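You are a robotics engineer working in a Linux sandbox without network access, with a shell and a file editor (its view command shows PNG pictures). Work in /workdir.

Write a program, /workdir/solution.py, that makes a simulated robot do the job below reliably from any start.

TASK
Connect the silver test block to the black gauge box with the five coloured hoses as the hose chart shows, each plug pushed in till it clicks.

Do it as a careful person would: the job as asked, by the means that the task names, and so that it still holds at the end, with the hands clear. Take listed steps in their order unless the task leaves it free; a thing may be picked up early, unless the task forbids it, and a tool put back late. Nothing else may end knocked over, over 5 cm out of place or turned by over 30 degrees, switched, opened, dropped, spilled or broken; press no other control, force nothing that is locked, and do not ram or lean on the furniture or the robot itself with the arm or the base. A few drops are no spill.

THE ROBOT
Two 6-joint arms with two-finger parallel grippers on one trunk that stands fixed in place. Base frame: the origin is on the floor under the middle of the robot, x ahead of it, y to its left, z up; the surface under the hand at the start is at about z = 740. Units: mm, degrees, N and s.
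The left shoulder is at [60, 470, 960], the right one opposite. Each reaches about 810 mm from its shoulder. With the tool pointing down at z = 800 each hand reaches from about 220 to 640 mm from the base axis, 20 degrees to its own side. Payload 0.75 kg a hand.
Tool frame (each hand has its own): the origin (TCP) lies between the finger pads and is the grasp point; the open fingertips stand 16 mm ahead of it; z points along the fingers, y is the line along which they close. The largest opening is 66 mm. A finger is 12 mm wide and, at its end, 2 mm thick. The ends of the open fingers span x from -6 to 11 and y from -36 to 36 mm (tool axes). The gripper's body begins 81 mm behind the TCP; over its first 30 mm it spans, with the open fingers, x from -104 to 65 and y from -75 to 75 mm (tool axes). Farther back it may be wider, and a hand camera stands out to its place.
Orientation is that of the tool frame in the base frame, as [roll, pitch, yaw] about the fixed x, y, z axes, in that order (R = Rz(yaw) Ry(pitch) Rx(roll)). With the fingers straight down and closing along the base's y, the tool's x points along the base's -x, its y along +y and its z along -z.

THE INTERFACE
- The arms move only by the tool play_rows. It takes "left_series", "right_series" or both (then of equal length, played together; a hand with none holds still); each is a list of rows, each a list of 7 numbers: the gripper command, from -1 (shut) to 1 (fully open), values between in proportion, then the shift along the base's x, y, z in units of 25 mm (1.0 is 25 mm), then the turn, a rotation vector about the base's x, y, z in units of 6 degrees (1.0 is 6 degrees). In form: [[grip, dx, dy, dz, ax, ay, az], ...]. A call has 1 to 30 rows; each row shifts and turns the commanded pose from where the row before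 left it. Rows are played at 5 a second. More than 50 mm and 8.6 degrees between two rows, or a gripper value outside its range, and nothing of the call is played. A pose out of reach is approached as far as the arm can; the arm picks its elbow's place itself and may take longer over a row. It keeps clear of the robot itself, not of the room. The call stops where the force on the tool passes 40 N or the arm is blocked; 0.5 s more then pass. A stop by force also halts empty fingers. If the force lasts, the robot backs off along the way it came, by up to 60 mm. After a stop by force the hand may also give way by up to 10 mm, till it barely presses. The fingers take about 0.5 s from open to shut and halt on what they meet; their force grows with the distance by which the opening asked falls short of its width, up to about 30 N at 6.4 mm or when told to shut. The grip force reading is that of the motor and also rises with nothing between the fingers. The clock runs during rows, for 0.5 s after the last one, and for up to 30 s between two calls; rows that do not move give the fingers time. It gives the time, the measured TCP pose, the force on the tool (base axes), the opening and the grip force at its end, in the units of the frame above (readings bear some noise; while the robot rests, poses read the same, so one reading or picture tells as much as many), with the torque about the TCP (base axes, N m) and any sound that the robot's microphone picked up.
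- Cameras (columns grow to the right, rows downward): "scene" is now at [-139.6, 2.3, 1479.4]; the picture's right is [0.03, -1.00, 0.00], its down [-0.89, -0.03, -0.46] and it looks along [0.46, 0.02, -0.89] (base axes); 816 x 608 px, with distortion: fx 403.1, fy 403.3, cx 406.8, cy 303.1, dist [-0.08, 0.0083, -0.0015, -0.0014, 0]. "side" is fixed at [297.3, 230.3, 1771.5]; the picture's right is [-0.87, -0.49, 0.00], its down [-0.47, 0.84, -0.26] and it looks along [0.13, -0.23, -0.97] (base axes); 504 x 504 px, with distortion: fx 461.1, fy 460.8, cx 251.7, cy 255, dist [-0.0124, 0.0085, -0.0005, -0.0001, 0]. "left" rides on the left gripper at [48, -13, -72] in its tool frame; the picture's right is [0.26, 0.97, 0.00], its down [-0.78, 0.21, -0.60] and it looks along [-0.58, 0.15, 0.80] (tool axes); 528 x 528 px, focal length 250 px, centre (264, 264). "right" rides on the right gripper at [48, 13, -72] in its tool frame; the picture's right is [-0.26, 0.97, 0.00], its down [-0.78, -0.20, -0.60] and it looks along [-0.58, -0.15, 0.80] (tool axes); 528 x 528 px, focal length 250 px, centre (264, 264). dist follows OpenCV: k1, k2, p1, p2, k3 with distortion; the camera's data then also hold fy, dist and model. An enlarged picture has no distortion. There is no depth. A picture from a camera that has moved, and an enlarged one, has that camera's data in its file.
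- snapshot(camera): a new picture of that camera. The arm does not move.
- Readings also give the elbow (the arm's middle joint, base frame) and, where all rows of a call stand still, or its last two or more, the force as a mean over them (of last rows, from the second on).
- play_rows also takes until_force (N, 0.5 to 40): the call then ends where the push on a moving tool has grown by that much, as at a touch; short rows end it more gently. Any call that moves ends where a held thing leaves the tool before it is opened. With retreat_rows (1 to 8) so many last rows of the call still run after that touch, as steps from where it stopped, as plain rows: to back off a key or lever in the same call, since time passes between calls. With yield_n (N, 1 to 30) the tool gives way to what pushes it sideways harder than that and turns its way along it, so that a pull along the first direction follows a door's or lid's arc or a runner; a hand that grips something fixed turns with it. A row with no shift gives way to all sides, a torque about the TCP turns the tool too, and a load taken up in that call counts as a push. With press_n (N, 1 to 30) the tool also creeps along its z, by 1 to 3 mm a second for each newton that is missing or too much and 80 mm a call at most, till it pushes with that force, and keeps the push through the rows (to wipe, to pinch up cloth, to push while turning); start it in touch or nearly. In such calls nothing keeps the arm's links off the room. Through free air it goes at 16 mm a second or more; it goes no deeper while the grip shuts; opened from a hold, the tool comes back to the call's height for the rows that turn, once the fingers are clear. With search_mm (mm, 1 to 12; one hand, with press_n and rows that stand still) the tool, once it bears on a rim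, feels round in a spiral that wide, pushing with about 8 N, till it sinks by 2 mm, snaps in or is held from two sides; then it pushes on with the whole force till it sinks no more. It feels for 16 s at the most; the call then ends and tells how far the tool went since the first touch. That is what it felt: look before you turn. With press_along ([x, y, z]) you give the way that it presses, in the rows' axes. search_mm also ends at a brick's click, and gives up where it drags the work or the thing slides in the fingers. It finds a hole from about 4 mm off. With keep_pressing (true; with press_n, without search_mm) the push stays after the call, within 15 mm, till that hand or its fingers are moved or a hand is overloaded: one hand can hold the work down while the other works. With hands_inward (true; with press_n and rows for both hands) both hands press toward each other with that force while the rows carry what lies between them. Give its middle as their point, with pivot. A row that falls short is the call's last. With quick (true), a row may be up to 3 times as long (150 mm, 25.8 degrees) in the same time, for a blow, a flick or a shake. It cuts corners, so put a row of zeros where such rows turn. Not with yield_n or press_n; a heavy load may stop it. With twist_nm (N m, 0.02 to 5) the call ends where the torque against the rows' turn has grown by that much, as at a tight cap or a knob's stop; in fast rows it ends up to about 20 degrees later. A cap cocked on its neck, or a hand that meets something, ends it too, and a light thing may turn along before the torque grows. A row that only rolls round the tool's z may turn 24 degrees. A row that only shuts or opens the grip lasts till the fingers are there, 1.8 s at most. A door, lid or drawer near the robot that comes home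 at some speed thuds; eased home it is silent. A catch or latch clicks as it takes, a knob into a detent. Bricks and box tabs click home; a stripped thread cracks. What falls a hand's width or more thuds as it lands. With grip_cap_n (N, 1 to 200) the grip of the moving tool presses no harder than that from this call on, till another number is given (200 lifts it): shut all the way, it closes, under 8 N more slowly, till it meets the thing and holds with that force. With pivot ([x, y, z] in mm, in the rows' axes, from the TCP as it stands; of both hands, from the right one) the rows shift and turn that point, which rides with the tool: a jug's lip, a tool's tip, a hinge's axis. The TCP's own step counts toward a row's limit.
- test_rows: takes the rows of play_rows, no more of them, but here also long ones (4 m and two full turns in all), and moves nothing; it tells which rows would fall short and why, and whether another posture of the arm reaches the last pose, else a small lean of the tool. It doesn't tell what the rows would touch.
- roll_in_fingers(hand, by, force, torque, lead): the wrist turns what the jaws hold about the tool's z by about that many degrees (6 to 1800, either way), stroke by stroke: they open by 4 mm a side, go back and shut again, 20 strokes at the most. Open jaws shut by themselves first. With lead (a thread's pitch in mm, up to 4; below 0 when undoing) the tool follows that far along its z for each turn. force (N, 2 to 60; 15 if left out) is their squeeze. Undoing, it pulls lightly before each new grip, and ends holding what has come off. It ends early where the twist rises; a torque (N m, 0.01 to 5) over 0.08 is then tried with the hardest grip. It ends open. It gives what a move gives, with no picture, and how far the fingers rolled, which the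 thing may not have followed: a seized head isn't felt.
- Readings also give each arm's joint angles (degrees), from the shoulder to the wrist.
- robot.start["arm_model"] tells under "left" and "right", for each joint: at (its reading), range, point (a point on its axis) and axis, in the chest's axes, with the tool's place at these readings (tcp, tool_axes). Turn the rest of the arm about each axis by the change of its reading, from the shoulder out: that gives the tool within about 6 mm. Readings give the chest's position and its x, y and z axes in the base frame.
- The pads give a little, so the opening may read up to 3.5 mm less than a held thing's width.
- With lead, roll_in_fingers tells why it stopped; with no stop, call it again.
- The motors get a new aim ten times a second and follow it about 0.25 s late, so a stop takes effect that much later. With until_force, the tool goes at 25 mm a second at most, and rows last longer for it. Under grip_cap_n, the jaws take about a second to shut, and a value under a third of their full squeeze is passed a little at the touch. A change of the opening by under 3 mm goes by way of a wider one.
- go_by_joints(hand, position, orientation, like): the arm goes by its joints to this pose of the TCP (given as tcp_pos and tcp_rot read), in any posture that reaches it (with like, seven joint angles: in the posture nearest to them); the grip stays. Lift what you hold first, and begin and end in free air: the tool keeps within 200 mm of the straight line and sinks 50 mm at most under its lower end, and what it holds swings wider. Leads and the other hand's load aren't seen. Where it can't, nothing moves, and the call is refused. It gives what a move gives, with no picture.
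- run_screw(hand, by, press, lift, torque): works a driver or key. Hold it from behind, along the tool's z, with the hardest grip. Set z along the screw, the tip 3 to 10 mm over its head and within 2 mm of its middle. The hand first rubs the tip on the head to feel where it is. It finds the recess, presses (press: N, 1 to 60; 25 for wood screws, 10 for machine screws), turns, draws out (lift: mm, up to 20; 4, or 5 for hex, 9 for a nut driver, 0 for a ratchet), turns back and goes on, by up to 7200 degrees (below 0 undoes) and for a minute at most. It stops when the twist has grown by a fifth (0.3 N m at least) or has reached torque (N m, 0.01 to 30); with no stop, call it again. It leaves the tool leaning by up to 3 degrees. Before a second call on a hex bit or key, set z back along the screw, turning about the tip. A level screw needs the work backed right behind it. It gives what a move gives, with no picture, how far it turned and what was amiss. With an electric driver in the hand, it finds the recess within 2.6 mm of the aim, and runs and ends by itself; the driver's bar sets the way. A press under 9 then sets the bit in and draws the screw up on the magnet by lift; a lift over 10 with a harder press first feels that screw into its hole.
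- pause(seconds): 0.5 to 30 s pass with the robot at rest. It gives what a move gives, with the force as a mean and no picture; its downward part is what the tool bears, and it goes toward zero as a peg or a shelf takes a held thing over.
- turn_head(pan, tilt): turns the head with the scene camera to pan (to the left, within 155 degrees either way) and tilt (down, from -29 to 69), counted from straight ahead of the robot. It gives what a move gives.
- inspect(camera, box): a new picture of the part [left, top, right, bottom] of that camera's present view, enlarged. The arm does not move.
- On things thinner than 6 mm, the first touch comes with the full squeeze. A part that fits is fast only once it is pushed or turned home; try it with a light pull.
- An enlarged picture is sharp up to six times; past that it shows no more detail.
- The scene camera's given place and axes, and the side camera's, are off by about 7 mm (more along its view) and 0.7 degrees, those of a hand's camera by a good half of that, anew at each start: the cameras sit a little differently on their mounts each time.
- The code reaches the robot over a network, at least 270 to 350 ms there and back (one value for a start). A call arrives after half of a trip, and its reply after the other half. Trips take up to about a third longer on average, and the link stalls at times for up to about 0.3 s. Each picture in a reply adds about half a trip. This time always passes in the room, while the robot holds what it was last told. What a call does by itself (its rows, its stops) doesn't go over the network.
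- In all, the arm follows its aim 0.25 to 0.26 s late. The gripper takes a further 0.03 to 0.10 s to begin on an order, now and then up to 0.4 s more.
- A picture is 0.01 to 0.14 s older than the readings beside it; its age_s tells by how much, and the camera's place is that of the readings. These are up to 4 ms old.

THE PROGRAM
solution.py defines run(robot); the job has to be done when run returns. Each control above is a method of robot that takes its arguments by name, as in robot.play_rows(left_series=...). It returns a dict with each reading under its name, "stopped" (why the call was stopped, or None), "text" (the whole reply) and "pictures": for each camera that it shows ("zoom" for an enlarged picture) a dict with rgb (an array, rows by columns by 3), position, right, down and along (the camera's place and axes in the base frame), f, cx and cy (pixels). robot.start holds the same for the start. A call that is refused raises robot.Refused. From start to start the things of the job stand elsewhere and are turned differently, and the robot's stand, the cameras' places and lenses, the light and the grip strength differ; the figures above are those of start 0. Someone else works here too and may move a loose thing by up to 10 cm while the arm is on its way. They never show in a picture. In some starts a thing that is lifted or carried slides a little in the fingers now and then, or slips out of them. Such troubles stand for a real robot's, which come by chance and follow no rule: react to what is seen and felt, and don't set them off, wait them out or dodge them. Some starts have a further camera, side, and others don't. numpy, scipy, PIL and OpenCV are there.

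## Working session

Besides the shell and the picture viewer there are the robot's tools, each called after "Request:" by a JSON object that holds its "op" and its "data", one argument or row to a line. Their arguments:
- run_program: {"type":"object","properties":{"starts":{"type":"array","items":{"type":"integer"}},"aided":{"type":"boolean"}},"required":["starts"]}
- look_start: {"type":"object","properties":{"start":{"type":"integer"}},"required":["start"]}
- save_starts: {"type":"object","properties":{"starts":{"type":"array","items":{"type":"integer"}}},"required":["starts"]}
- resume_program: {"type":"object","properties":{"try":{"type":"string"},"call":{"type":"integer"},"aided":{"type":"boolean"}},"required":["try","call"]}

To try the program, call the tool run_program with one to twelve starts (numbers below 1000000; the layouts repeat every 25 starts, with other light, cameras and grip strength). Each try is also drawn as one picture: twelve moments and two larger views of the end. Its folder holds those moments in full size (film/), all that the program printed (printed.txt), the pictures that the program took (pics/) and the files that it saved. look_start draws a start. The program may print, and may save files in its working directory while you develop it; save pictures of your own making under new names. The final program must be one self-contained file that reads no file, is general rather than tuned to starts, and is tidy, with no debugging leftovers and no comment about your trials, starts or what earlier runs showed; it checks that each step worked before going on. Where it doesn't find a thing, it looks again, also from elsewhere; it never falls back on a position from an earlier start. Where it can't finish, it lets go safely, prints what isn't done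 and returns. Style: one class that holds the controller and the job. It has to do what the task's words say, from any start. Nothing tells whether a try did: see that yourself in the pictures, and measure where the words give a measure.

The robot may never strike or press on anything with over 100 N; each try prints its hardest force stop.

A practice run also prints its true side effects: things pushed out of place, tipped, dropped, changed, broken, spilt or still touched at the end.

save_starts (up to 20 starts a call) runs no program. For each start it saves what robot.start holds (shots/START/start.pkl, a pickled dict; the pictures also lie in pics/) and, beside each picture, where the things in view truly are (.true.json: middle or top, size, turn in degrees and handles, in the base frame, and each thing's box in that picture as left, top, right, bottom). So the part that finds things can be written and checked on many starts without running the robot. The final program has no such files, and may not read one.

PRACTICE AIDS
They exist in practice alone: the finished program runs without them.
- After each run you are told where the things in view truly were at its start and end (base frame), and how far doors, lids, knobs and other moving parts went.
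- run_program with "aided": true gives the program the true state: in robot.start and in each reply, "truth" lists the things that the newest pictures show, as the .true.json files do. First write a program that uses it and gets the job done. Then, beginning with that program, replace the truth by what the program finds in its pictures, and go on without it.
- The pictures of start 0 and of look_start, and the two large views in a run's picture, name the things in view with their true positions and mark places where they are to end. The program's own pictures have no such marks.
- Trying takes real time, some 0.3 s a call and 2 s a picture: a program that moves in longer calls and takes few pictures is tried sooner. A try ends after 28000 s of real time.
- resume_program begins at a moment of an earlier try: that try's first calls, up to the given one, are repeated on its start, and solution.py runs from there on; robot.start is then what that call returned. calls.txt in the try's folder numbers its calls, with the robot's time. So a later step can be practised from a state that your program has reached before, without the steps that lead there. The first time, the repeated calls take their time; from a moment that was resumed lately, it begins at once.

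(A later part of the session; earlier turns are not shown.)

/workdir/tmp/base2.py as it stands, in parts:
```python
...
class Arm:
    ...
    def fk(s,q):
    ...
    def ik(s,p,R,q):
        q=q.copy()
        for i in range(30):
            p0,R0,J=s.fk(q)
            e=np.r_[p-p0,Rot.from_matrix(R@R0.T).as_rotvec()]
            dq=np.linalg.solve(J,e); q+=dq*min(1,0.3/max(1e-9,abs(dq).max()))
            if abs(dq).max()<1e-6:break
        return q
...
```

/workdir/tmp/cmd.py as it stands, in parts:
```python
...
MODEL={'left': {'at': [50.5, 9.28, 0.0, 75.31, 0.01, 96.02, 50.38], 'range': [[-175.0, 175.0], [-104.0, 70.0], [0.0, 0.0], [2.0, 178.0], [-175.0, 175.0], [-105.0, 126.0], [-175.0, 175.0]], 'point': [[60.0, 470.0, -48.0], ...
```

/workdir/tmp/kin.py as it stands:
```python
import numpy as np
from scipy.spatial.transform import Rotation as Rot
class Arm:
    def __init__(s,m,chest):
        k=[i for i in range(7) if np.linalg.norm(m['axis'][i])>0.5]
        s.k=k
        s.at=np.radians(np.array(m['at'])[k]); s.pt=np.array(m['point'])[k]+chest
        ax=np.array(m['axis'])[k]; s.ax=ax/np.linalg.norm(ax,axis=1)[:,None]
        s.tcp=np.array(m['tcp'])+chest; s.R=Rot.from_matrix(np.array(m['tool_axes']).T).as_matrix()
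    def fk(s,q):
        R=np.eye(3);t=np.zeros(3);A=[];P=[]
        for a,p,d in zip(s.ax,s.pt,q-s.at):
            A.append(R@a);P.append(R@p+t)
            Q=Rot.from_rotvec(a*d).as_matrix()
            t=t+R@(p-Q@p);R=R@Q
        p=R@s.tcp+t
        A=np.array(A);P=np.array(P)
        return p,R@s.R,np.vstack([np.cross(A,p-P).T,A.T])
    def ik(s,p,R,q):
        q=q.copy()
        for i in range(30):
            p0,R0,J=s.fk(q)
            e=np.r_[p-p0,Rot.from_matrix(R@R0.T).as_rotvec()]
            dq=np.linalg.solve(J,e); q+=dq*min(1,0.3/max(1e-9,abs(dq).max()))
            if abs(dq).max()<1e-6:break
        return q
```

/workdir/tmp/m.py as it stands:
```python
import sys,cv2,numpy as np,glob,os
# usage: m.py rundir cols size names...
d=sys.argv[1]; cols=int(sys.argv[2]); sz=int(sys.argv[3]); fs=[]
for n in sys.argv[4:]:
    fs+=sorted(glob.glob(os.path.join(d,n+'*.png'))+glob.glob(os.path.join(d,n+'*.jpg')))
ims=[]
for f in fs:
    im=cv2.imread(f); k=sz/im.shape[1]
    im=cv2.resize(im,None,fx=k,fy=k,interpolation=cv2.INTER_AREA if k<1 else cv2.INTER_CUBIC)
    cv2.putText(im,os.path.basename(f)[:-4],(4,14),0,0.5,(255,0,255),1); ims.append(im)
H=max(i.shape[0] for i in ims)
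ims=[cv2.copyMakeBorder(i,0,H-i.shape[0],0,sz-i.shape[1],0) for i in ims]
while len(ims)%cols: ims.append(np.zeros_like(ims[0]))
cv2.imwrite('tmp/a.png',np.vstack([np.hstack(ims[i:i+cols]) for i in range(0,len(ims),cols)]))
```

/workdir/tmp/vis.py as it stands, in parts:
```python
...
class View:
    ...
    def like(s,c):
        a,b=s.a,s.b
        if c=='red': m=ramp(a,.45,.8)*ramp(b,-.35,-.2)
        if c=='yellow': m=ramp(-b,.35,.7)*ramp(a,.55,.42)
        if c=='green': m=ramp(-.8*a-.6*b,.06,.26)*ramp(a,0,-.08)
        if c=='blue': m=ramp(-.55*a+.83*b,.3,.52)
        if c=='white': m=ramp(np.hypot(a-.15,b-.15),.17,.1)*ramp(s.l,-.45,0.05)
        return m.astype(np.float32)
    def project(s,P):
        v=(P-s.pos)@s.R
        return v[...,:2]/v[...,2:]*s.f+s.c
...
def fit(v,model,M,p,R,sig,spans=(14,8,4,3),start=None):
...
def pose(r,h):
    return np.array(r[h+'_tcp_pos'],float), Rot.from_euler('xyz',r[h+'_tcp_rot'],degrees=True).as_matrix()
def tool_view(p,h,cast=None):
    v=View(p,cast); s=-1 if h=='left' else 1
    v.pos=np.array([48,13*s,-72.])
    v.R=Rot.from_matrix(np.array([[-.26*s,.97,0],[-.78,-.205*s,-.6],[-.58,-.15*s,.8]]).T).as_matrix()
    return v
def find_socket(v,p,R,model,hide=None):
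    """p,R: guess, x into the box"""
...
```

View /workdir/tmp/a.png

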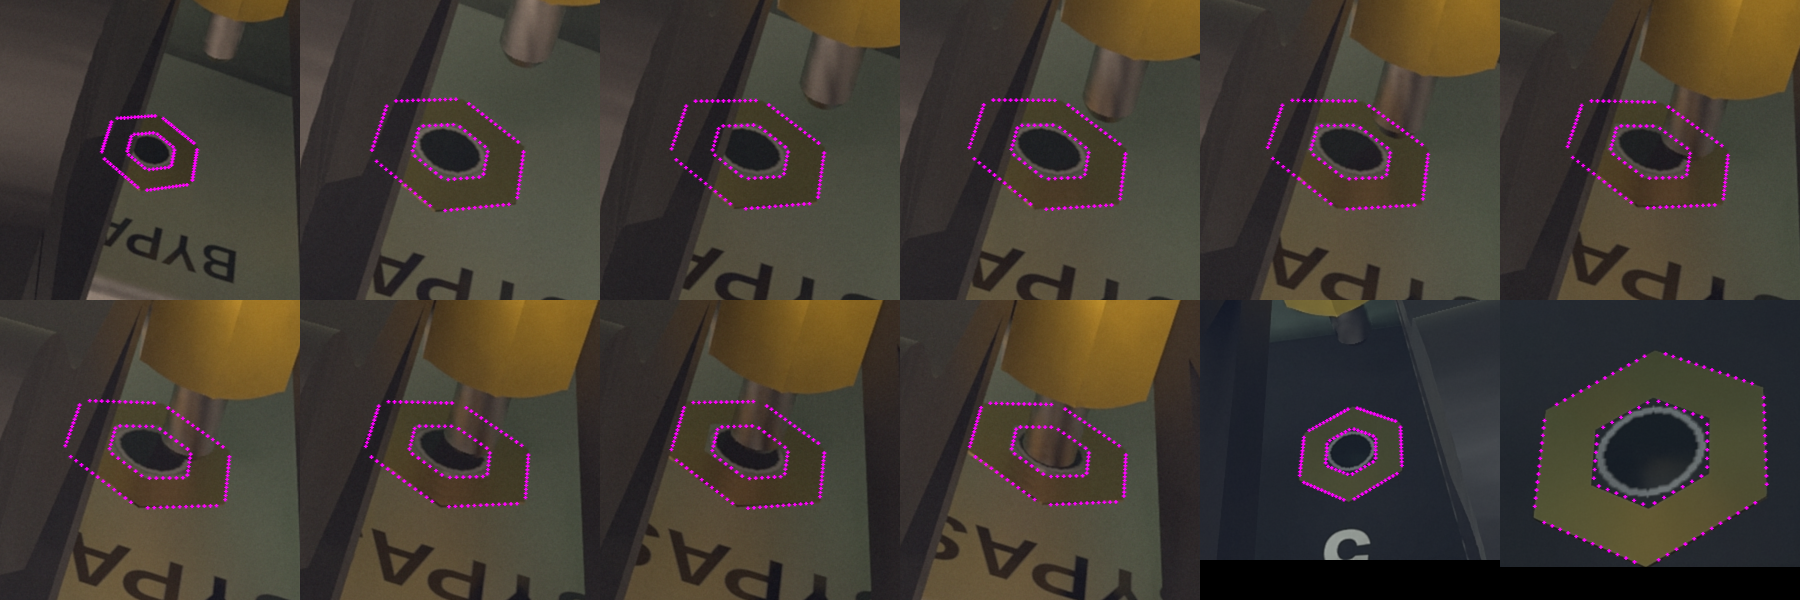

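```bash
cd /workdir
cat > tmp/an6.py <<'E'
import sys; sys.path.insert(0,'tmp')
from base2 import *
exec(open('tmp/cmd.py').read())
for run in ('006','010'):
  L=pickle.load(open(f'runs/{run}_start0/log.pkl','rb'))
  for h in ('left',):
    A=Arm(MODEL[h],np.array([0,0,960.]))
    for l in L:
        if l[0]=='pic': continue
        r=l[2]; p,R=pose(r,h); q=A.ik(p,R,np.radians(np.array(r[h+'_joint angles'])[A.k])); J=A.fk(q)[2]
        tau=J[:3].T@np.array(r[h+'_ft_force'])/1000+J[3:].T@np.array(r[h+'_moment'])
        e=np.degrees(A.ik(*l[1][h],q)-q)
        print(p,l[1][h][0]-p,Rot.from_matrix(l[1][h][1]@R.T).as_rotvec(degrees=True),'e',e,'tau',tau)
E
python3 tmp/an6.py
```

```text
[328.2 420.4 984.6] [-0.37  0.48 -2.66] [-0.32 -0.66 -0.1 ] e [-0.23 -0.41  0.92  0.21 -1.21 -0.39] tau [ 0.28 -0.09 -2.89  0.21 -1.49  0.01]
[453.  235.7 810.2] [ 4.97 -1.27 -0.94] [-1.1   0.25  0.15] e [-0.64  0.68 -1.06  1.28  0.02 -1.22] tau [-0.06  0.21  2.74 -0.1   1.9  -0.03]
[458.7 237.1 815. ] [ 8.69 -3.76 18.12] [-2.1  -1.53  0.21] e [-0.59 -1.64 -1.06  1.27  0.33 -1.04] tau [ 0.22  2.13  1.08 -0.01 -0.26 -0.05]
[459.1 235.2 823.2] [ 6.47 -5.46 14.96] [-2.07 -1.34 -0.11] e [-0.3  -1.35 -0.86  1.33  0.02 -1.1 ] tau [-0.2   1.21 -0.76 -0.05 -1.04 -0.  ]
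[456.5 236.5 821.3] [ 0.2  -2.63 -3.98] [-1.07  0.63 -0.2 ] e [-0.27  0.66 -0.29  1.47 -0.35 -1.27] tau [-0.32 -1.59 -1.48 -0.07 -0.35  0.02]
[457.4 233.9 781.1] [ 0.65 -1.08 -5.18] [-1.09  0.58 -0.09] e [-0.46  0.75 -0.21  1.58 -0.58 -1.53] tau [-0.11 -1.71 -1.28 -0.15 -0.08 -0.08]
[457.4 235.7 779.6] [ 2.25 -0.09 -4.77] [-1.29  0.47  0.06] e [-0.71  0.74 -0.28  1.73 -0.68 -1.74] tau [ 0.16 -1.21 -0.22  0.06  0.47  0.01]
[460.4 234.7 780. ] [ 4.78 -2.59 -1.28] [-1.41  0.03  0.04] e [-0.55  0.62 -0.89  1.6  -0.39 -1.49] tau [ 0.2   0.04  1.93  0.1   1.5  -0.01]
[456.  234.9 777.2] [ 4.97 -3.59 10.73] [-1.61 -0.75 -0.08] e [-0.36 -1.09 -0.45  1.3   0.09 -1.24] tau [-0.34  0.74 -0.99 -0.21 -1.12 -0.05]
[460.4 233.4 764.6] [ 4.11 -0.47 -4.36] [-0.98  0.43  0.  ] e [-0.66  1.03 -0.98  1.41 -0.16 -1.57] tau [ 0.08 -1.31 -0.39  0.11  0.36  0.04]
[454.9 237.3 757.7] [ 2.05 -0.   -5.37] [-0.8   0.77 -0.09] e [-0.6   1.06 -0.8   1.43  0.02 -1.64] tau [ 0.45 -1.89 -1.61  0.09 -0.27 -0.02]
[459.8 234.1 759.1] [ 4.37 -3.11 -1.15] [-1.19  0.1  -0.09] e [-0.4   0.66 -1.05  1.43 -0.11 -1.42] tau [ 0.08 -0.4   1.46  0.07  1.17  0.01]
[455.1 236.5 756. ] [ 7.52 -4.76 13.32] [-1.95 -1.39  0.17] e [-0.38 -1.45 -0.39  1.3  -0.34 -1.06] tau [-0.59  0.36 -3.02 -0.21 -2.   -0.01]
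[454.1 237.1 756.2] [ 8.52 -5.36 13.12] [-1.85 -1.19  0.17] e [-0.39 -1.15 -0.96  1.32  0.15 -1.08] tau [ 0.05 -1.42 -3.09  0.03 -1.43  0.01]
[459.7 233.6 799.8] [ 9.13 -5.31 17.54] [-2.26 -1.85  0.13] e [-0.44 -1.69 -0.83  1.26 -0.22 -1.02] tau [ 0.2   2.77  1.56 -0.05 -0.12 -0.03]
[451.9 125.  804.7] [ 1.99 -3.96 -0.86] [ 0.14  0.26 -0.44] e [ 0.16  1.07 -1.88  0.07  1.11 -0.29] tau [0.04 1.28 3.94 0.08 2.45 0.07]
[449.5 124.8 799.4] [ 2.42 -3.7  -0.3 ] [ 0.3  -0.12 -0.06] e [ 0.24  0.93 -1.74 -0.34  0.92  0.33] tau [-0.34  1.19  3.55 -0.08  2.19 -0.01]
[449.6 124.5 799.4] [ 2.32 -3.4  -0.3 ] [ 0.3  -0.12 -0.06] e [ 0.23  0.88 -1.64 -0.34  0.87  0.32] tau [0.03 0.98 3.22 0.09 2.   0.06]
[488.6 124.8 779.2] [ 4.68 -3.08  2.28] [ 0.42 -0.2  -0.25] e [ 0.11  1.18 -2.81 -0.49  1.74  0.04] tau [-0.01  1.9   4.36  0.07  2.85  0.06]
[490.  122.8 782. ] [ 3.1  -4.61  2.32] [ 0.39  0.09 -0.48] e [ 0.26  1.32 -3.09 -0.26  2.09 -0.14] tau [0.42 1.59 3.71 0.25 2.44 0.04]
[490.2 122.6 782.1] [ 2.9  -4.41  2.22] [ 0.39  0.09 -0.48] e [ 0.25  1.26 -2.96 -0.26  2.01 -0.15] tau [-0.51  1.78  3.75 -0.07  2.4   0.08]
[490.3 122.3 782.2] [ 2.8  -4.11  2.12] [ 0.39  0.09 -0.48] e [ 0.24  1.21 -2.83 -0.26  1.94 -0.16] tau [-0.28  1.31  3.23  0.02  2.18  0.09]
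[500.7 123.  780.5] [ 3.29 -2.09  2.07] [ 0.22  0.32 -0.12] e [-0.05  1.17 -2.74  0.03  1.97 -0.19] tau [0.57 2.29 4.74 0.2  3.2  0.02]
[505.3 125.3 781.8] [ 3.71 -2.99  0.57] [ 0.11  0.41 -0.03] e [-0.05  1.59 -3.29  0.18  2.09 -0.14] tau [0.11 1.66 3.67 0.02 2.58 0.01]
[509.4 125.1 779.7] [ 3.95 -3.16  1.15] [ 0.13  0.21 -0.04] e [ 0.    1.56 -3.34  0.03  2.03 -0.04] tau [-0.05  1.93  4.48 -0.03  3.24  0.01]
[512.  124.6 779.7] [ 4.77 -2.37  1.75] [ 0.1  -0.03 -0.05] e [-0.07  1.4  -3.14 -0.1   1.78 -0.09] tau [-0.05  2.03  4.47  0.    3.23  0.03]
[514.9 125.3 780.5] [ 5.57 -2.09  1.56] [ 0.04 -0.34 -0.05] e [-0.09  1.31 -2.92 -0.25  1.36 -0.06] tau [ 0.64 -0.88  0.01  0.11  0.58 -0.03]
[515.1 125.  780.2] [ 9.17 -1.15  1.66] [ 0.1  -0.84  0.46] e [-0.26  1.64 -3.61 -0.61  1.36  0.37] tau [ 1.11  0.99  3.32  0.4   2.72 -0.04]
[516.  123.3 780.5] [14.7   2.03  1.49] [-0.12 -1.57  1.53] e [-0.74  1.77 -3.83 -0.87  0.73  1.02] tau [ 2.62  1.22  7.08  0.49  6.2  -0.22]
[516.2 122.4 780.6] [23.03  6.59  1.25] [-0.34 -2.3   2.65] e [-1.49  2.37 -4.97 -1.14  0.56  1.45] tau [-0.18 -1.71 -2.15  0.02 -1.22  0.01]
[517.4 121.7 782.4] [32.86 12.68 -0.76] [-0.67 -3.56  3.98] e [-2.37  2.83 -5.5  -1.61 -0.6   1.99] tau [ 2.74 -5.54 -2.8   0.65 -0.14 -0.2 ]
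```

```bash
cd /workdir; cat > tmp/base3.py <<'E'
import pickle
PLAY=np.radians([0.10,0.98,0.36,0.0,0.0,0.0])
STIFF=np.array([200,100,190,100,120,60.])
H=('left','right')
def down(yaw,pitch=0):
    return (Rot.from_euler('z',yaw,degrees=True)*Rot.from_euler('y',pitch,degrees=True)).as_matrix()@np.diag([-1.,1,-1])
class X:
    def __init__(s,robot):
        s.robot=robot; s.r=robot.start; s.grip={h:(1 if s.r[h+'_finger_gap']>40 else -1) for h in H}
        s.arm={h:Arm(s.r['arm_model'][h],np.array([0,0,960.])) for h in H}
        s.z={h:np.zeros(6) for h in H}; s.now={h:pose(s.r,h) for h in H}
        s.f=open('dbg.txt','w'); s.log=[]
    def P(s,*a): print(*a,file=s.f,flush=True)
    def q(s,h):
        return s.arm[h].ik(*s.now[h],np.radians(np.array(s.r[h+'_joint angles'])[s.arm[h].k]))
    def show(s,tag,hs=H):
        r=s.r
        s.P(tag,r['t'],[l for l in r['text'].split('\n') if not l.startswith(('left','right','chest','head','t:','stops so'))],*[(r[h+'_tcp_pos'],r[h+'_tcp_rot'],'F',r[h+'_ft_force'],r[h+'_finger_gap']) for h in hs])
        s.log.append((tag,dict(s.z),{k:v for k,v in r.items() if k!='pictures'}))
    def pic(s,cam,box=None):
        r=s.robot.inspect(camera=cam,box=box) if box else s.robot.snapshot(camera=cam)
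        p=list(r['pictures'].values())[0]
        s.log.append(('pic',cam,p,{k:v for k,v in s.r.items() if k!='pictures'},r.get('truth')))
        return p
    def play(s,tag,rows,**kw):
        s.r=s.robot.play_rows(**{h+'_series':[[float(x) for x in r] for r in v] for h,v in rows.items()},**kw)
        s.now={h:pose(s.r,h) for h in H}; s.show(tag,rows)
    def gripper(s,g,**kw):
        s.grip.update(g); s.play('grip',{h:[[g[h],0,0,0,0,0,0]]*2 for h in g},**kw)
    def go(s,tg,step=30,force=None,rest=2,contact=False,**kw):
        n=1;rows={};st={}
        for h,(p,R) in tg.items():
            p0,R0=s.now[h]
            n=max(n,int(np.ceil(np.linalg.norm(np.array(p)-p0)/step)),int(np.ceil(np.degrees(Rot.from_matrix(R@R0.T).magnitude())/6)))
        for h,(p,R) in tg.items():
            A=s.arm[h];p0,R0=s.now[h]; p=np.array(p,float); z=s.z[h]
            rv=Rot.from_matrix(R@R0.T).as_rotvec()
            qs=[s.q(h)]
            for i in range(1,n+1): qs.append(A.ik(p0+(p-p0)*i/n,Rot.from_rotvec(rv*i/n).as_matrix()@R0,qs[-1]))
            path=[qs[0]+z]; z=np.clip(z,-PLAY,PLAY)
            for i in range(n):
                d=qs[i+1]-qs[i]
                z=np.where(abs(d)*n>np.radians(0.04),PLAY*np.sign(d),z)
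                if i==0 and force is None: path.append(qs[0]+z)
                path.append(qs[i+1]+z)
            if force is not None:
                load=A.fk(qs[-1])[2][:3].T@force/1000/STIFF
                extra=s.z[h]-np.clip(s.z[h],-PLAY,PLAY)
                path=[path[0]]+[q+extra+(load-extra)*(i+1)/n for i,q in enumerate(path[1:])]
            c=[A.fk(q)[:2] for q in path]
            rows[h]=[[s.grip[h],*((b[0]-a[0])/25),*(Rot.from_matrix(b[1]@a[1].T).as_rotvec(degrees=True)/6)] for a,b in zip(c,c[1:])]+[[s.grip[h],0,0,0,0,0,0]]*rest
            st[h]=(qs[0],path[-1],z)
        s.play('go',rows,**kw)
        for h,(q0,aim,z) in st.items():
            q=s.q(h)
            moved=(q-q0)*np.sign(z)>np.radians(0.1)
            s.z[h]=np.zeros(6) if s.r['stopped'] else aim-q if contact else np.where(moved,z,np.clip(aim-q,-PLAY,PLAY))
            s.P('      err',h,np.array(tg[h][0])-s.now[h][0],'dq',np.degrees(q-q0),'slack',np.degrees(aim-q-z))
    def save(s): pickle.dump(s.log,open('log.pkl','wb'))
E
cat > tmp/t3.py <<'E'
F=np.diag([-1.,1,-1])
def tr(x):
    return [(t['centre'],t['tilt']) for t in x.log[-1][4] or [] if t['name']=='yellow test plug' or 'block' in t['name'] or 'box' in t['name']]
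def align(a,b):
    c=np.cross(a,b); return Rot.from_rotvec(c/max(np.linalg.norm(c),1e-9)*np.arctan2(np.linalg.norm(c),a@b)).as_matrix()
def run(robot):
    x=X(robot)
    for h in H:
        x.z[h]=PLAY*[0,1,-1,0,0,0]
        cast=View(x.pic(h)).cast
        v=tool_view(x.pic(h,[164,150,364,350]),h,cast)
        p,R,q,d=fit(v,plug_edges,v.like('yellow'),np.array([3,0,8.]),F,np.r_[6,3,6,np.radians([3,15,2])],spans=(40,40,25,14,8,4,3))
        x.P('plug',p,q)
        def look(gap,box=[198,200,330,332]):
            pic=x.pic(h,box); v=tool_view(pic,h,cast); w=View(pic,cast)
            tR=w.R@v.R.T; tp=w.pos-tR@v.pos
            hide=np.zeros(v.a.shape,np.float32); cv2.fillConvexPoly(hide,cv2.convexHull(v.project(d['P']@R.T+p).astype(np.int32)),1); hide=cv2.dilate(hide,np.ones((9,9)))
            ps,Rs,qs,ds=find_socket(v,p+R[:,0]*(26+gap),R,socket_edges,hide)
            x.P('  LOOK',R.T@(ps-p),Rot.from_matrix(R.T@Rs).as_euler('xyz',degrees=True),round(qs,2),ds['sd'][:3],'world',tp+tR@ps,tr(x))
            return x.now[h][0]+x.now[h][1]@ps+(tp-x.now[h][0])*0,x.now[h][1]@Rs[:,0],tp+tR@ps
        def target(S,n,gap):
            tR=align(x.now[h][1]@R[:,0],n)@x.now[h][1]
            return S-n*(26+gap)-tR@p,tR
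        _,n,S=look(24,[176,200,352,376])
        x.go({h:target(S,n,24)},step=5); x.go({h:target(S,n,18)},step=3)
        _,n,S=look(18,[176,200,352,376])
        x.go({h:target(S,n,13)},step=3); x.go({h:target(S,n,10)},step=3)
        _,n,S=look(10)
        x.go({h:target(S,n,7)},step=3); x.go({h:target(S,n,4)},step=3)
        look(4)
        for gap in (1,-2,-5,-8,-11):
            x.go({h:target(S,n,gap)},step=3,contact=gap<0); look(gap)
        for f in (5,10,15):
            x.go({h:target(S,n,-12)},step=3,force=n*f,contact=True); look(-10)
    x.save()
E
cat tmp/kin.py tmp/vis.py tmp/base3.py tmp/t3.py > solution.py
```

```text
(no output)
```

Request:
{"op": "resume_program", "data": {
  "try": "006_start0",
  "call": 43,
  "aided": true
}}

```text
start 0: the program ran to its end; ended at 126 s after 56 calls; force stops 2, the hardest at 40 N; side effects: th yellow hose a is still touched; th yellow hose b is still touched; picture: runs/011_start0/film.png
truly, at the start (base frame, mm): blue test hose middle [419.0, 43.0, 743.0]; blue test plug middle [413.0, 317.0, 749.0], turned 9.0 degrees; blue test plug middle [413.0, -231.0, 749.0], turned 169.0 degrees; green test hose middle [271.0, -36.0, 743.0]; green test plug middle [274.0, 238.0, 749.0], turned 170.0 degrees; green test plug middle [268.0, -310.0, 749.0], turned 0.0 degrees; red test hose middle [396.0, -43.0, 743.0]; red test plug middle [402.0, 232.0, 749.0], turned 162.0 degrees; red test plug middle [397.0, -317.0, 749.0], turned 173.0 degrees; yellow test hose middle [449.0, -39.0, 743.0]; yellow test plug middle [458.0, 235.0, 749.0], turned -1.0 degrees; yellow test plug middle [441.0, -313.0, 749.0], turned 1.0 degrees; white test hose middle [328.0, 29.0, 743.0]; white test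 plug middle [327.0, 304.0, 749.0], turned 171.0 degrees; white test plug middle [329.0, -244.0, 749.0], turned 1.0 degrees; black gauge box middle [551.0, -132.0, 776.0], turned -82.0 degrees
truly, at the end (base frame, mm): blue test hose middle [412.0, 43.0, 743.0]; blue test plug middle [413.0, 317.0, 749.0], turned 179.0 degrees; blue test plug middle [413.0, -232.0, 749.0], turned 180.0 degrees; green test hose middle [271.0, -36.0, 743.0]; green test plug middle [274.0, 238.0, 749.0], turned 170.0 degrees; green test plug middle [268.0, -310.0, 749.0], turned 0.0 degrees; red test hose middle [362.0, -46.0, 743.0]; red test plug middle [403.0, 220.0, 749.0], turned 163.0 degrees; red test plug middle [398.0, -312.0, 749.0], turned -166.0 degrees; yellow test hose middle [413.0, -76.0, 758.0]; yellow test plug middle [525.0, 115.0, 782.0], turned -56.0 degrees; yellow test plug middle [514.0, -251.0, 778.0], turned 47.0 degrees; white test hose middle [327.0, 29.0, 743.0]; white test plug middle [327.0, 304.0, 749.0], turned 1.0 degrees; white test plug middle [329.0, -245.0, 749.0], turned 1.0 degrees; silver test block middle [577.0, 181.0, 773.0], turned -80.0 degrees
```

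```bash
cd /workdir; cat runs/011_start0/dbg.txt | cut -c1-250;  python3 tmp/m.py runs/011_start0/pics 7 256 "*zoom"
```

```text
plug [ 5.13 -1.04 16.57] 0.6164809671420451
  LOOK [55.05 -7.22 -2.87] [ 4.09 -1.38 -7.82] 0.52 [0.99 0.11 0.9 ] world [540.6  120.57 763.4 ] [([487.0, 123.0, 775.0], 90), ([478.0, -250.0, 770.0], 88), ([569.0, 182.0, 773.0], 0)]
go 57.1 [] ([493.8, 122.2, 780.5], [179.8, 1.4, 179.2], 'F', [-6.4, 5.7, 2.5], 13.9)
      err left [ 1.47 -0.54 -2.07] dq [ 0.07  0.17  0.05 -0.89 -0.97 -7.38] slack [ 0.02  0.33 -0.22 -0.21 -0.38  0.09]
go 59.2 [] ([501.2, 120.0, 778.1], [179.9, 1.6, 178.8], 'F', [-12.9, 9.5, 1.3], 13.9)
      err left [0.07 1.63 0.53] dq [-0.29  1.75 -2.99 -0.03  1.01 -0.7 ] slack [-0.07 -0.31  0.52 -0.18 -0.24  0.39]
  LOOK [42.35  1.74  2.61] [ 4.43 -1.02  0.16] 0.68 [0.3  0.06 0.31] world [538.24 120.74 765.13] [([498.0, 122.0, 771.0], 92), ([478.0, -250.0, 771.0], 88), ([569.0, 182.0, 773.0], 0)]
go 61.8 [] ([502.9, 124.4, 775.7], [179.3, 2.0, 178.7], 'F', [11.6, -9.8, -4.1], 13.9)
      err left [ 0.78 -2.44  4.3 ] dq [-0.2  -0.08  0.65 -0.78 -0.53  0.01] slack [ 0.11 -0.6   0.33  0.09 -0.57  0.34]
go 63.8 [] ([508.7, 119.6, 782.4], [179.7, 3.4, 178.7], 'F', [-12.3, 9.9, 1.7], 13.9)
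      err left [-2.03  2.16 -2.25] dq [ 0.2   0.08 -1.49 -0.58  0.07  0.39] slack [-0.1   0.22 -0.02  0.19  0.66  0.1 ]
  LOOK [34.51  3.3  -2.59] [4.24 0.84 0.35] 0.55 [0.22 0.05 0.26] world [538.68 121.69 765.13] [([505.0, 121.0, 775.0], 94), ([479.0, -250.0, 771.0], 88), ([569.0, 182.0, 773.0], 0)]
go 66.4 [] ([510.6, 122.5, 782.5], [180.0, 2.7, 179.4], 'F', [-11.9, 8.0, 2.8], 13.9)
      err left [-0.47  0.27 -2.17] dq [-0.58  0.25 -0.54  0.72  0.66 -0.17] slack [ 0.05  0.3  -0.15 -0.13  0.12 -0.25]
go 68.3 [] ([511.7, 124.5, 781.1], [179.9, 2.6, 179.4], 'F', [-8.2, 6.0, 2.2], 13.9)
      err left [ 1.42 -1.67 -0.63] dq [-0.22  0.16 -0.03 -0.01  0.01 -0.22] slack [ 0.01  0.58 -1.03  0.11  0.42 -0.4 ]
  LOOK [29.77 -2.05 -0.11] [ 3.55 -0.88 -0.73] 0.39 [0.43 0.09 0.53] world [536.78 122.01 765.83] [([509.0, 126.0, 774.0], 93), ([479.0, -250.0, 772.0], 88), ([569.0, 182.0, 773.0], 0)]
go 70.8 [] ([515.3, 122.2, 779.7], [179.7, 2.2, 179.0], 'F', [-18.5, 12.3, 5.0], 13.9)
      err left [0.82 0.58 0.91] dq [-0.07  1.63 -2.99  0.12  1.78 -0.56] slack [-0.07 -0.38  0.58 -0.08 -0.6   0.01]
  LOOK [27.43  1.18  0.34] [4.55 0.13 0.85] 0.59 [0.17 0.04 0.22] world [537.84 122.57 764.71] [([512.0, 124.0, 772.0], 93), ([479.0, -250.0, 772.0], 88), ([569.0, 182.0, 773.0], 0)]
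go 73.4 [] ([515.5, 120.3, 778.7], [179.7, 1.7, 178.9], 'F', [-20.4, 11.7, 2.5], 13.9)
      err left [3.61 2.41 2.06] dq [ 0.03  0.83 -1.48  0.33  1.04 -0.2 ] slack [-0.23 -0.46  0.53 -0.55 -0.75  0.1 ]
  LOOK [27.48  3.16  1.47] [ 4.41 -0.41  0.98] 0.57 [0.18 0.04 0.22] world [537.95 122.57 764.61] [([512.0, 122.0, 772.0], 92), ([479.0, -250.0, 773.0], 88), ([569.0, 182.0, 773.0], 0)]
go 76.1 [] ([515.8, 118.8, 778.1], [179.4, 1.3, 179.1], 'F', [-12.5, 5.4, 6.4], 13.9)
      err left [6.31 3.89 2.81] dq [ 0.1   0.89 -1.66  0.01  1.28  0.28] slack [-0.51 -0.69  0.84 -0.55 -1.35 -0.38]
  LOOK [28.95  4.75  0.69] [2.66 0.92 0.06] 0.5 [0.25 0.07 0.3 ] world [539.54 122.8  763.06] [([512.0, 120.0, 771.0], 92), ([479.0, -250.0, 773.0], 88), ([569.0, 182.0, 773.0], 0)]
go 79.1 [] ([516.0, 118.6, 778.0], [179.2, 0.9, 179.6], 'F', [-18.6, 8.7, 7.7], 13.9)
      err left [9.11 3.98 3.06] dq [-0.02  0.56 -1.1   0.09  0.99  0.43] slack [-0.58 -0.35  0.12 -0.89 -1.23 -0.85]
  LOOK [29.15  4.9   0.71] [ 3.01  0.75 -0.75] 0.49 [0.24 0.06 0.28] world [539.88 123.15 762.87] [([512.0, 120.0, 771.0], 91), ([479.0, -250.0, 773.0], 88), ([569.0, 182.0, 773.0], 0)]
go 81.9 ['stopped in row 7 (left hand): the force on the tool passed its limit at 40 N (the readings are from after the stop); the commanded pose is now the measured one'] ([515.9, 117.3, 777.8], [178.7, 0.4, -179.5], 'F', [3.2, -2.1, 1.0], 13.9)
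      err left [12.2   5.2   3.41] dq [ 0.14  1.02 -2.   -0.07  1.7   1.03] slack [-0.83 -0.49  0.33 -0.98 -1.9  -1.97]
  LOOK [27.78  5.87  3.29] [ 3.53 -1.82 -0.12] 0.48 [0.39 0.07 0.47] world [537.95 123.32 765.  ] [([512.0, 119.0, 771.0], 91), ([479.0, -250.0, 773.0], 88), ([569.0, 182.0, 773.0], 0)]
go 84.6 ['stopped in row 6 (left hand): the force on the tool passed its limit at 40 N (the readings are from after the stop); the commanded pose is now the measured one'] ([516.7, 116.6, 777.8], [178.7, 0.6, -179.6], 'F', [5.4, -4.6, 1.2], 13.9)
      err left [12.4   5.74  3.46] dq [ 0.05  0.16 -0.33 -0.13  0.01 -0.02] slack [-1.27 -0.5  -0.98 -1.62 -1.31 -1.76]
  LOOK [27.26  6.47  3.87] [ 3.56 -2.12  0.44] 0.49 [0.34 0.07 0.41] world [538.21 122.91 765.91] [([513.0, 118.0, 771.0], 91), ([479.0, -250.0, 774.0], 88), ([570.0, 181.0, 773.0], 0)]
go 87.6 [] ([521.2, 114.3, 782.6], [179.1, 1.5, 179.0], 'F', [-25.6, 8.0, -2.5], 13.9)
      err left [ 7.9   8.04 -1.34] dq [-0.02  0.07 -1.08 -0.24  0.02 -1.36] slack [-1.75 -1.06 -0.25 -1.71 -1.71 -0.4 ]
  LOOK [25.01  7.94  0.46] [ 4.89 -2.31  2.42] 0.34 [0.62 0.18 0.8 ] world [541.31 121.69 767.65] [([518.0, 116.0, 776.0], 92), ([479.0, -250.0, 774.0], 88), ([572.0, 181.0, 773.0], 0)]
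go 90.3 [] ([524.1, 113.7, 784.0], [179.5, 2.2, 178.6], 'F', [-5.8, -10.2, -3.4], 13.9)
      err left [ 5.    8.78 -2.75] dq [-0.1  -0.17  0.08 -0.1  -0.72 -0.46] slack [-2.28 -1.71 -0.02 -1.57 -1.98 -0.16]
  LOOK [25.8   8.46 -2.6 ] [ 4.05 -0.26  1.75] 0.3 [0.7  0.21 0.92] world [545.34 121.18 766.06] [([521.0, 115.0, 777.0], 93), ([479.0, -250.0, 774.0], 88), ([575.0, 181.0, 773.0], 0)]
plug [ 1.89 -3.24  9.62] 0.5658620957388375
  LOOK [46.   -5.86  2.1 ] [ 5.41 -1.38 -2.41] 0.72 [0.33 0.07 0.27] world [ 523.13 -253.49  776.72] [([522.0, 115.0, 778.0], 93), ([479.0, -250.0, 774.0], 88), ([575.0, 181.0, 773.0], 0)]
go 94.8 [] ([473.1, -254.6, 789.2], [179.8, 1.2, -174.1], 'F', [10.0, 5.9, -4.2], 13.9)
      err right [ 1.55 -0.24 -2.67] dq [-0.1  -2.29  3.29 -0.29 -2.09  2.27] slack [ 0.05  0.36 -0.05 -0.48 -0.57  0.5 ]
go 96.8 [] ([481.7, -254.1, 787.9], [179.8, 2.1, -174.7], 'F', [-9.2, -3.3, 1.4], 13.9)
      err right [-1.08 -0.21 -1.37] dq [-0.28  0.91 -1.44 -0.44 -0.31  0.58] slack [-0.05  0.24 -0.16  0.26  0.39 -0.65]
  LOOK [44.37  1.2  -3.12] [5.18 1.11 0.42] 0.58 [0.65 0.12 0.58] world [ 523.66 -253.24  775.96] [([523.0, 115.0, 779.0], 93), ([482.0, -254.0, 777.0], 90), ([576.0, 181.0, 773.0], 0)]
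go 99.3 [] ([486.4, -254.9, 786.1], [179.7, 1.4, -174.2], 'F', [-8.2, -3.6, 0.9], 13.9)
      err right [-0.16  1.36  0.05] dq [-0.5   1.11 -1.75  0.49  1.25 -1.31] slack [ 0.13  0.3  -0.6   0.08  0.73  0.21]
go 101.2 [] ([490.1, -252.8, 786.2], [179.8, 0.9, -174.2], 'F', [-9.1, -5.5, 1.1], 13.9)
      err right [-0.87 -0.48 -0.08] dq [-0.01  0.93 -1.84  0.11  1.41 -0.08] slack [-0.03 -0.21  0.43  0.08 -0.33  0.05]
  LOOK [34.68  1.04  0.58] [ 5.28 -1.36  0.05] 0.54 [0.43 0.09 0.41] world [ 521.82 -252.72  777.63] [([523.0, 115.0, 779.0], 93), ([490.0, -253.0, 776.0], 89), ([576.0, 181.0, 773.0], 0)]
go 103.5 [] ([488.7, -252.5, 785.1], [-179.9, 1.3, -174.0], 'F', [9.0, 3.7, -5.0], 13.9)
      err right [ 1.46 -0.1   1.94] dq [ 0.28 -0.2   0.65 -0.53 -0.71  0.4 ] slack [-0.06 -0.55  0.65 -0.1  -1.09  0.1 ]
go 105.4 [] ([493.4, -251.0, 787.9], [179.8, 2.8, -174.3], 'F', [4.4, 2.6, -4.5], 13.9)
      err right [-0.26 -1.26 -0.85] dq [ 0.02 -0.35  0.07 -0.36 -1.22  0.53] slack [-0.09  0.3  -0.4  -0.08  0.72 -0.25]
  LOOK [31.03 -0.59 -3.27] [5.1  1.48 0.24] 0.54 [0.28 0.06 0.3 ] world [ 522.57 -253.02  776.57] [([524.0, 115.0, 780.0], 93), ([494.0, -251.0, 777.0], 91), ([577.0, 181.0, 773.0], 0)]
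go 108.0 [] ([496.3, -253.2, 788.1], [179.8, 2.7, -174.4], 'F', [-9.5, -3.8, 1.2], 13.9)
      err right [-0.17  1.18 -1.  ] dq [-0.41  0.28 -0.59  0.07  0.4  -0.35] slack [ 0.06  0.39 -0.55  0.22  0.57 -0.37]
  LOOK [27.25  2.47 -1.77] [ 5.21 -0.09  0.47] 0.42 [0.35 0.07 0.38] world [ 521.33 -252.19  777.95] [([524.0, 115.0, 780.0], 93), ([497.0, -253.0, 778.0], 91), ([577.0, 181.0, 773.0], 0)]
go 110.5 [] ([498.9, -252.3, 786.9], [179.9, 2.0, -173.9], 'F', [-9.7, -4.3, 1.2], 13.9)
      err right [0.21 0.58 0.22] dq [-0.12  0.94 -1.57  0.24  1.31 -0.76] slack [ 0.05 -0.1   0.15 -0.01 -0.32  0.25]
  LOOK [24.66  1.8  -0.09] [ 5.16 -0.63 -0.01] 0.42 [0.32 0.07 0.36] world [ 521.12 -252.28  777.95] [([524.0, 115.0, 781.0], 93), ([499.0, -252.0, 776.0], 90), ([577.0, 181.0, 773.0], 0)]
go 113.0 [] ([500.4, -251.1, 786.4], [179.9, 2.0, -173.8], 'F', [-11.0, -5.3, 2.5], 13.9)
      err right [ 1.7  -0.31  0.74] dq [ 0.05  0.36 -0.58  0.    0.22 -0.06] slack [-0.08  0.01 -0.19 -0.12 -0.06  0.28]
  LOOK [23.22  0.7   0.17] [ 5.38 -0.79 -0.11] 0.46 [0.3  0.07 0.34] world [ 521.17 -252.07  777.74] [([524.0, 115.0, 781.0], 93), ([501.0, -251.0, 776.0], 90), ([577.0, 181.0, 773.0], 0)]
go 115.6 [] ([502.4, -251.0, 786.5], [-179.9, 1.6, -173.8], 'F', [-15.0, -6.0, 3.1], 13.9)
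      err right [ 2.68 -0.12  0.67] dq [-0.08  0.54 -1.08 -0.05  0.99 -0.05] slack [-0.13 -0.07 -0.01 -0.06 -0.61  0.19]
  LOOK [21.21  0.73  0.23] [ 5.48 -0.87 -0.21] 0.4 [0.3  0.07 0.35] world [ 521.13 -251.84  777.82] [([524.0, 115.0, 781.0], 93), ([503.0, -251.0, 776.0], 90), ([577.0, 181.0, 773.0], 0)]
go 118.2 [] ([504.4, -250.3, 786.6], [-179.9, 1.4, -173.7], 'F', [-15.4, -6.3, 3.2], 13.9)
      err right [ 3.67 -0.49  0.59] dq [-0.06  0.44 -0.89  0.09  0.63 -0.22] slack [-0.12 -0.   -0.11 -0.38 -0.68  0.49]
  LOOK [22.52 -0.26 -3.58] [ 4.64 -0.06 -2.04] 0.43 [0.28 0.07 0.34] world [ 524.55 -252.85  774.01] [([525.0, 115.0, 782.0], 93), ([505.0, -250.0, 776.0], 90), ([577.0, 181.0, 773.0], 0)]
go 120.6 [] ([506.5, -250.2, 786.4], [-179.9, 1.4, -173.8], 'F', [-21.6, -9.3, 2.4], 13.9)
      err right [ 2.56 -0.49  0.79] dq [-0.1   0.34 -0.62  0.    0.28 -0.  ] slack [-0.31 -0.67 -0.3  -0.55 -1.26  0.44]
  LOOK [20.93 -0.48 -4.23] [ 4.03 -0.21 -2.54] 0.36 [0.28 0.07 0.34] world [ 525.08 -252.73  773.38] [([525.0, 115.0, 782.0], 93), ([507.0, -250.0, 776.0], 90), ([577.0, 181.0, 773.0], 0)]
go 122.7 [] ([507.2, -250.0, 786.7], [-179.9, 1.5, -173.8], 'F', [-15.0, -3.5, -9.2], 13.9)
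      err right [ 1.86 -0.69  0.49] dq [-0.    0.03 -0.13 -0.04  0.    0.02] slack [-0.56 -1.18 -0.68 -0.68 -1.71  0.42]
  LOOK [20.39 -0.58 -4.97] [ 3.54 -0.01 -2.94] 0.3 [0.33 0.09 0.37] world [ 525.39 -252.9   773.06] [([525.0, 115.0, 782.0], 93), ([507.0, -250.0, 776.0], 89), ([577.0, 181.0, 773.0], 0)]
go 124.8 [] ([513.8, -251.1, 788.8], [179.8, 2.8, -173.8], 'F', [-10.5, -1.6, -13.4], 13.8)
      err right [-4.74  0.41 -1.61] dq [-0.39 -0.07 -0.3  -0.19 -0.96 -0.28] slack [-0.42 -1.58 -0.89 -0.66 -1.19  0.71]
  LOOK [19.83 -0.75 -8.42] [ 2.71  2.65 -2.12] 0.29 [0.33 0.08 0.4 ] world [ 531.77 -254.23  772.05] [([525.0, 115.0, 782.0], 93), ([514.0, -251.0, 778.0], 86), ([577.0, 181.0, 773.0], 0)]
```

View /workdir/tmp/a.png

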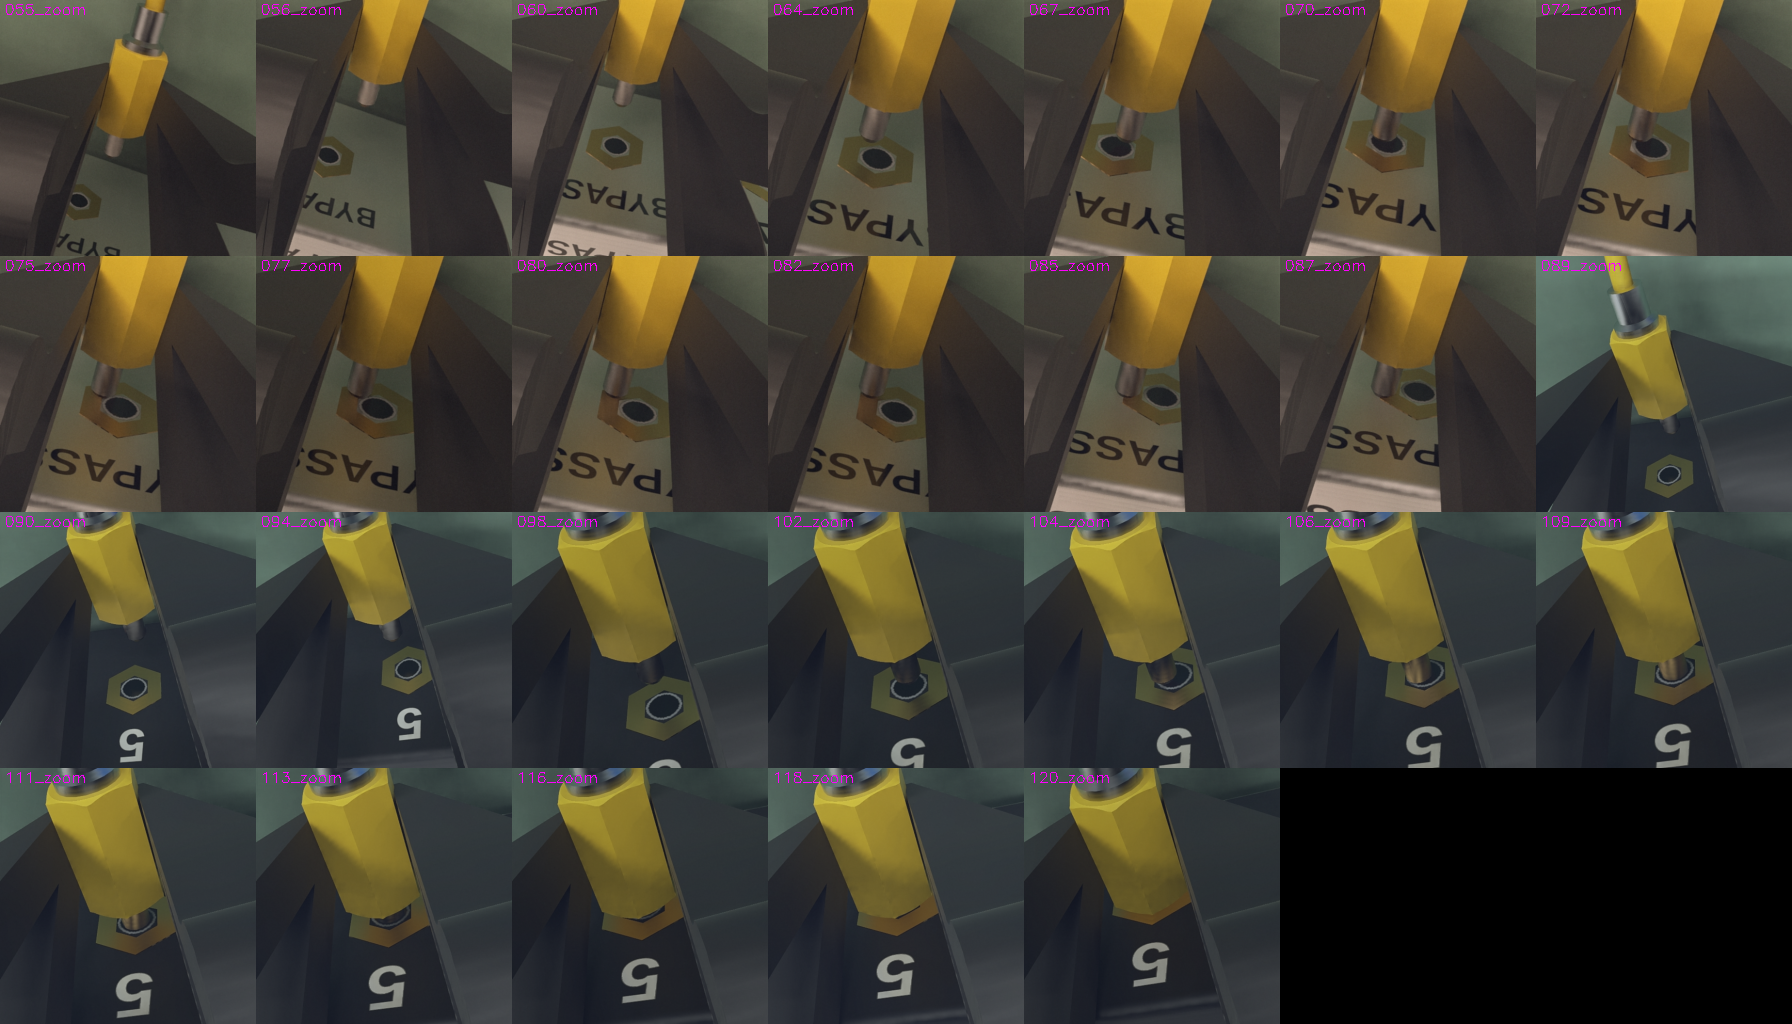

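```bash
cd /workdir; cat > tmp/t4.py <<'E'
def run(robot):
    x=X(robot)
    x.go({'left':([470,150,860],down(0)),'right':([400,-250,860],down(0))})
    def rows(tag,d,n,rest=2):
        x.play(tag,{h:[[1,*(np.array(d)/25),0,0,0]]*n+[[1,0,0,0,0,0,0]]*rest for h in H})
    rows('pre',[3,0,0],5)
    for i in range(4): rows('zero',[0,0,0],1)
    for i in range(24): rows('x.5',[.5,0,0],1)
    for i in range(3): rows('zero',[0,0,0],1)
    rows('back',[-6,0,0],5);rows('pre',[3,0,0],6)
    for i in range(8): rows('x2',[.25,0,0],8)
    for i in range(6): rows('back',[-4,0,0],4);rows('fw',[4,0,0],4)
    x.save()
E
cat tmp/kin.py tmp/vis.py tmp/base3.py tmp/t4.py > solution.py
cat > tmp/f6.py <<'E'
import sys; sys.path.insert(0,'tmp')
from vis import *; from load import *
L6=pickle.load(open('runs/006_start0/log.pkl','rb')); P6=[l for l in L6 if l[0]=='pic']
cast=View(P6[0][2]).cast
for l,c,yaw,d,pitch in ((P6[1],(569,182),7,40,50),(P6[2],(551,-132),8,45,55),(P6[-2],(569,182),7,40,50),(P6[-1],(551,-132),8,45,55)):
    v=View(l[2],cast); R=Rot.from_euler('z',yaw,degrees=True).as_matrix(); out=[]
    for k in range(5):
        g=np.r_[c,776]+R@[-d,(2-k)*pitch,0]; u=v.project(g)
        hide=np.ones(v.a.shape,np.float32); cv2.circle(hide,tuple(u.astype(int)),65,0,-1)
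        p,Rs,q,ds=find_socket(v,g,R,socket_edges,hide)
        p,Rs,q,ds=fit(v,socket_edges,-v.b/.35,p,R,np.r_[80,80,80,np.radians([.5,.5,.5])],spans=(3,3,2))
        ray=(p-v.pos); t=(776-v.pos[2])/ray[2]
        if q>.45: print(pitch,k,v.pos+t*ray,'Ro',round(10.5*t,2),round(q,2),np.array([np.median(ds['r'][(ds['K']==k)&(ds['w']>.3)]) for k in range(2)]))
E
python3 tmp/f6.py
```

```text
50 0 [528.24 273.23 776.  ] Ro 10.12 0.76 [-0.    0.23]
50 1 [534.54 223.47 776.  ] Ro 10.14 0.76 [-0.02  0.19]
50 2 [540.83 173.67 776.  ] Ro 10.12 0.77 [-0.    0.24]
50 3 [547.13 123.85 776.  ] Ro 10.13 0.77 [0.02 0.23]
50 4 [553.41  73.94 776.  ] Ro 10.1 0.76 [0.01 0.27]
55 0 [502.76 -34.45 776.  ] Ro 10.11 0.81 [-0.02 -0.11]
55 1 [511.18 -89.23 776.  ] Ro 10.09 0.8 [-0.03 -0.1 ]
55 2 [ 519.61 -144.07  776.  ] Ro 10.11 0.75 [-0.03 -0.42]
55 3 [ 528.06 -198.96  776.  ] Ro 10.11 0.79 [-0.01 -0.19]
55 4 [ 536.49 -253.91  776.  ] Ro 10.11 0.8 [ 0.01 -0.05]
50 0 [528.35 273.22 776.  ] Ro 10.12 0.76 [-0.01  0.21]
50 1 [534.68 223.44 776.  ] Ro 10.15 0.76 [-0.    0.06]
50 4 [553.56  73.99 776.  ] Ro 10.14 0.77 [0.03 0.22]
55 0 [502.84 -34.45 776.  ] Ro 10.1 0.81 [-0.02 -0.14]
55 1 [511.26 -89.22 776.  ] Ro 10.09 0.79 [-0.02 -0.1 ]
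55 2 [ 519.73 -144.07  776.  ] Ro 10.11 0.75 [-0.02 -0.43]
55 3 [ 528.27 -199.04  776.  ] Ro 10.18 0.55 [ 0.   -0.19]
```

Request:
{"op": "run_program", "data": {
  "starts": [0],
  "aided": true
}}

```text
start 0: the program ran to its end; ended at 105 s after 55 calls; force stops 0; side effects: none; picture: runs/012_start0/film.png
truly, at the start (base frame, mm): blue test hose middle [419.0, 43.0, 743.0]; blue test plug middle [413.0, 317.0, 749.0], turned 9.0 degrees; blue test plug middle [413.0, -231.0, 749.0], turned 169.0 degrees; green test hose middle [271.0, -36.0, 743.0]; green test plug middle [274.0, 238.0, 749.0], turned 170.0 degrees; green test plug middle [268.0, -310.0, 749.0], turned 0.0 degrees; red test hose middle [396.0, -43.0, 743.0]; red test plug middle [402.0, 232.0, 749.0], turned 162.0 degrees; red test plug middle [397.0, -317.0, 749.0], turned 173.0 degrees; yellow test hose middle [449.0, -39.0, 743.0]; yellow test plug middle [458.0, 235.0, 749.0], turned -1.0 degrees; yellow test plug middle [441.0, -313.0, 749.0], turned 1.0 degrees; white test hose middle [328.0, 29.0, 743.0]; white test plug middle [327.0, 304.0, 749.0], turned 171.0 degrees; white test plug middle [329.0, -244.0, 749.0], turned 1.0 degrees; black gauge box middle [551.0, -132.0, 776.0], turned -82.0 degrees
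truly, at the end (base frame, mm): blue test hose middle [419.0, 43.0, 743.0]; blue test plug middle [413.0, 317.0, 749.0], turned 9.0 degrees; blue test plug middle [413.0, -231.0, 749.0], turned 169.0 degrees; green test hose middle [271.0, -36.0, 743.0]; green test plug middle [274.0, 238.0, 749.0], turned 170.0 degrees; green test plug middle [268.0, -310.0, 749.0], turned 0.0 degrees; red test hose middle [396.0, -43.0, 743.0]; red test plug middle [402.0, 232.0, 749.0], turned 162.0 degrees; red test plug middle [397.0, -317.0, 749.0], turned 173.0 degrees; yellow test hose middle [449.0, -39.0, 743.0]; yellow test plug middle [458.0, 235.0, 749.0], turned -1.0 degrees; yellow test plug middle [441.0, -313.0, 749.0], turned 1.0 degrees; white test hose middle [328.0, 29.0, 743.0]; white test plug middle [327.0, 304.0, 749.0], turned 171.0 degrees; white test plug middle [329.0, -244.0, 749.0], turned 1.0 degrees; silver test block middle [569.0, 182.0, 773.0], turned -83.0 degrees
```

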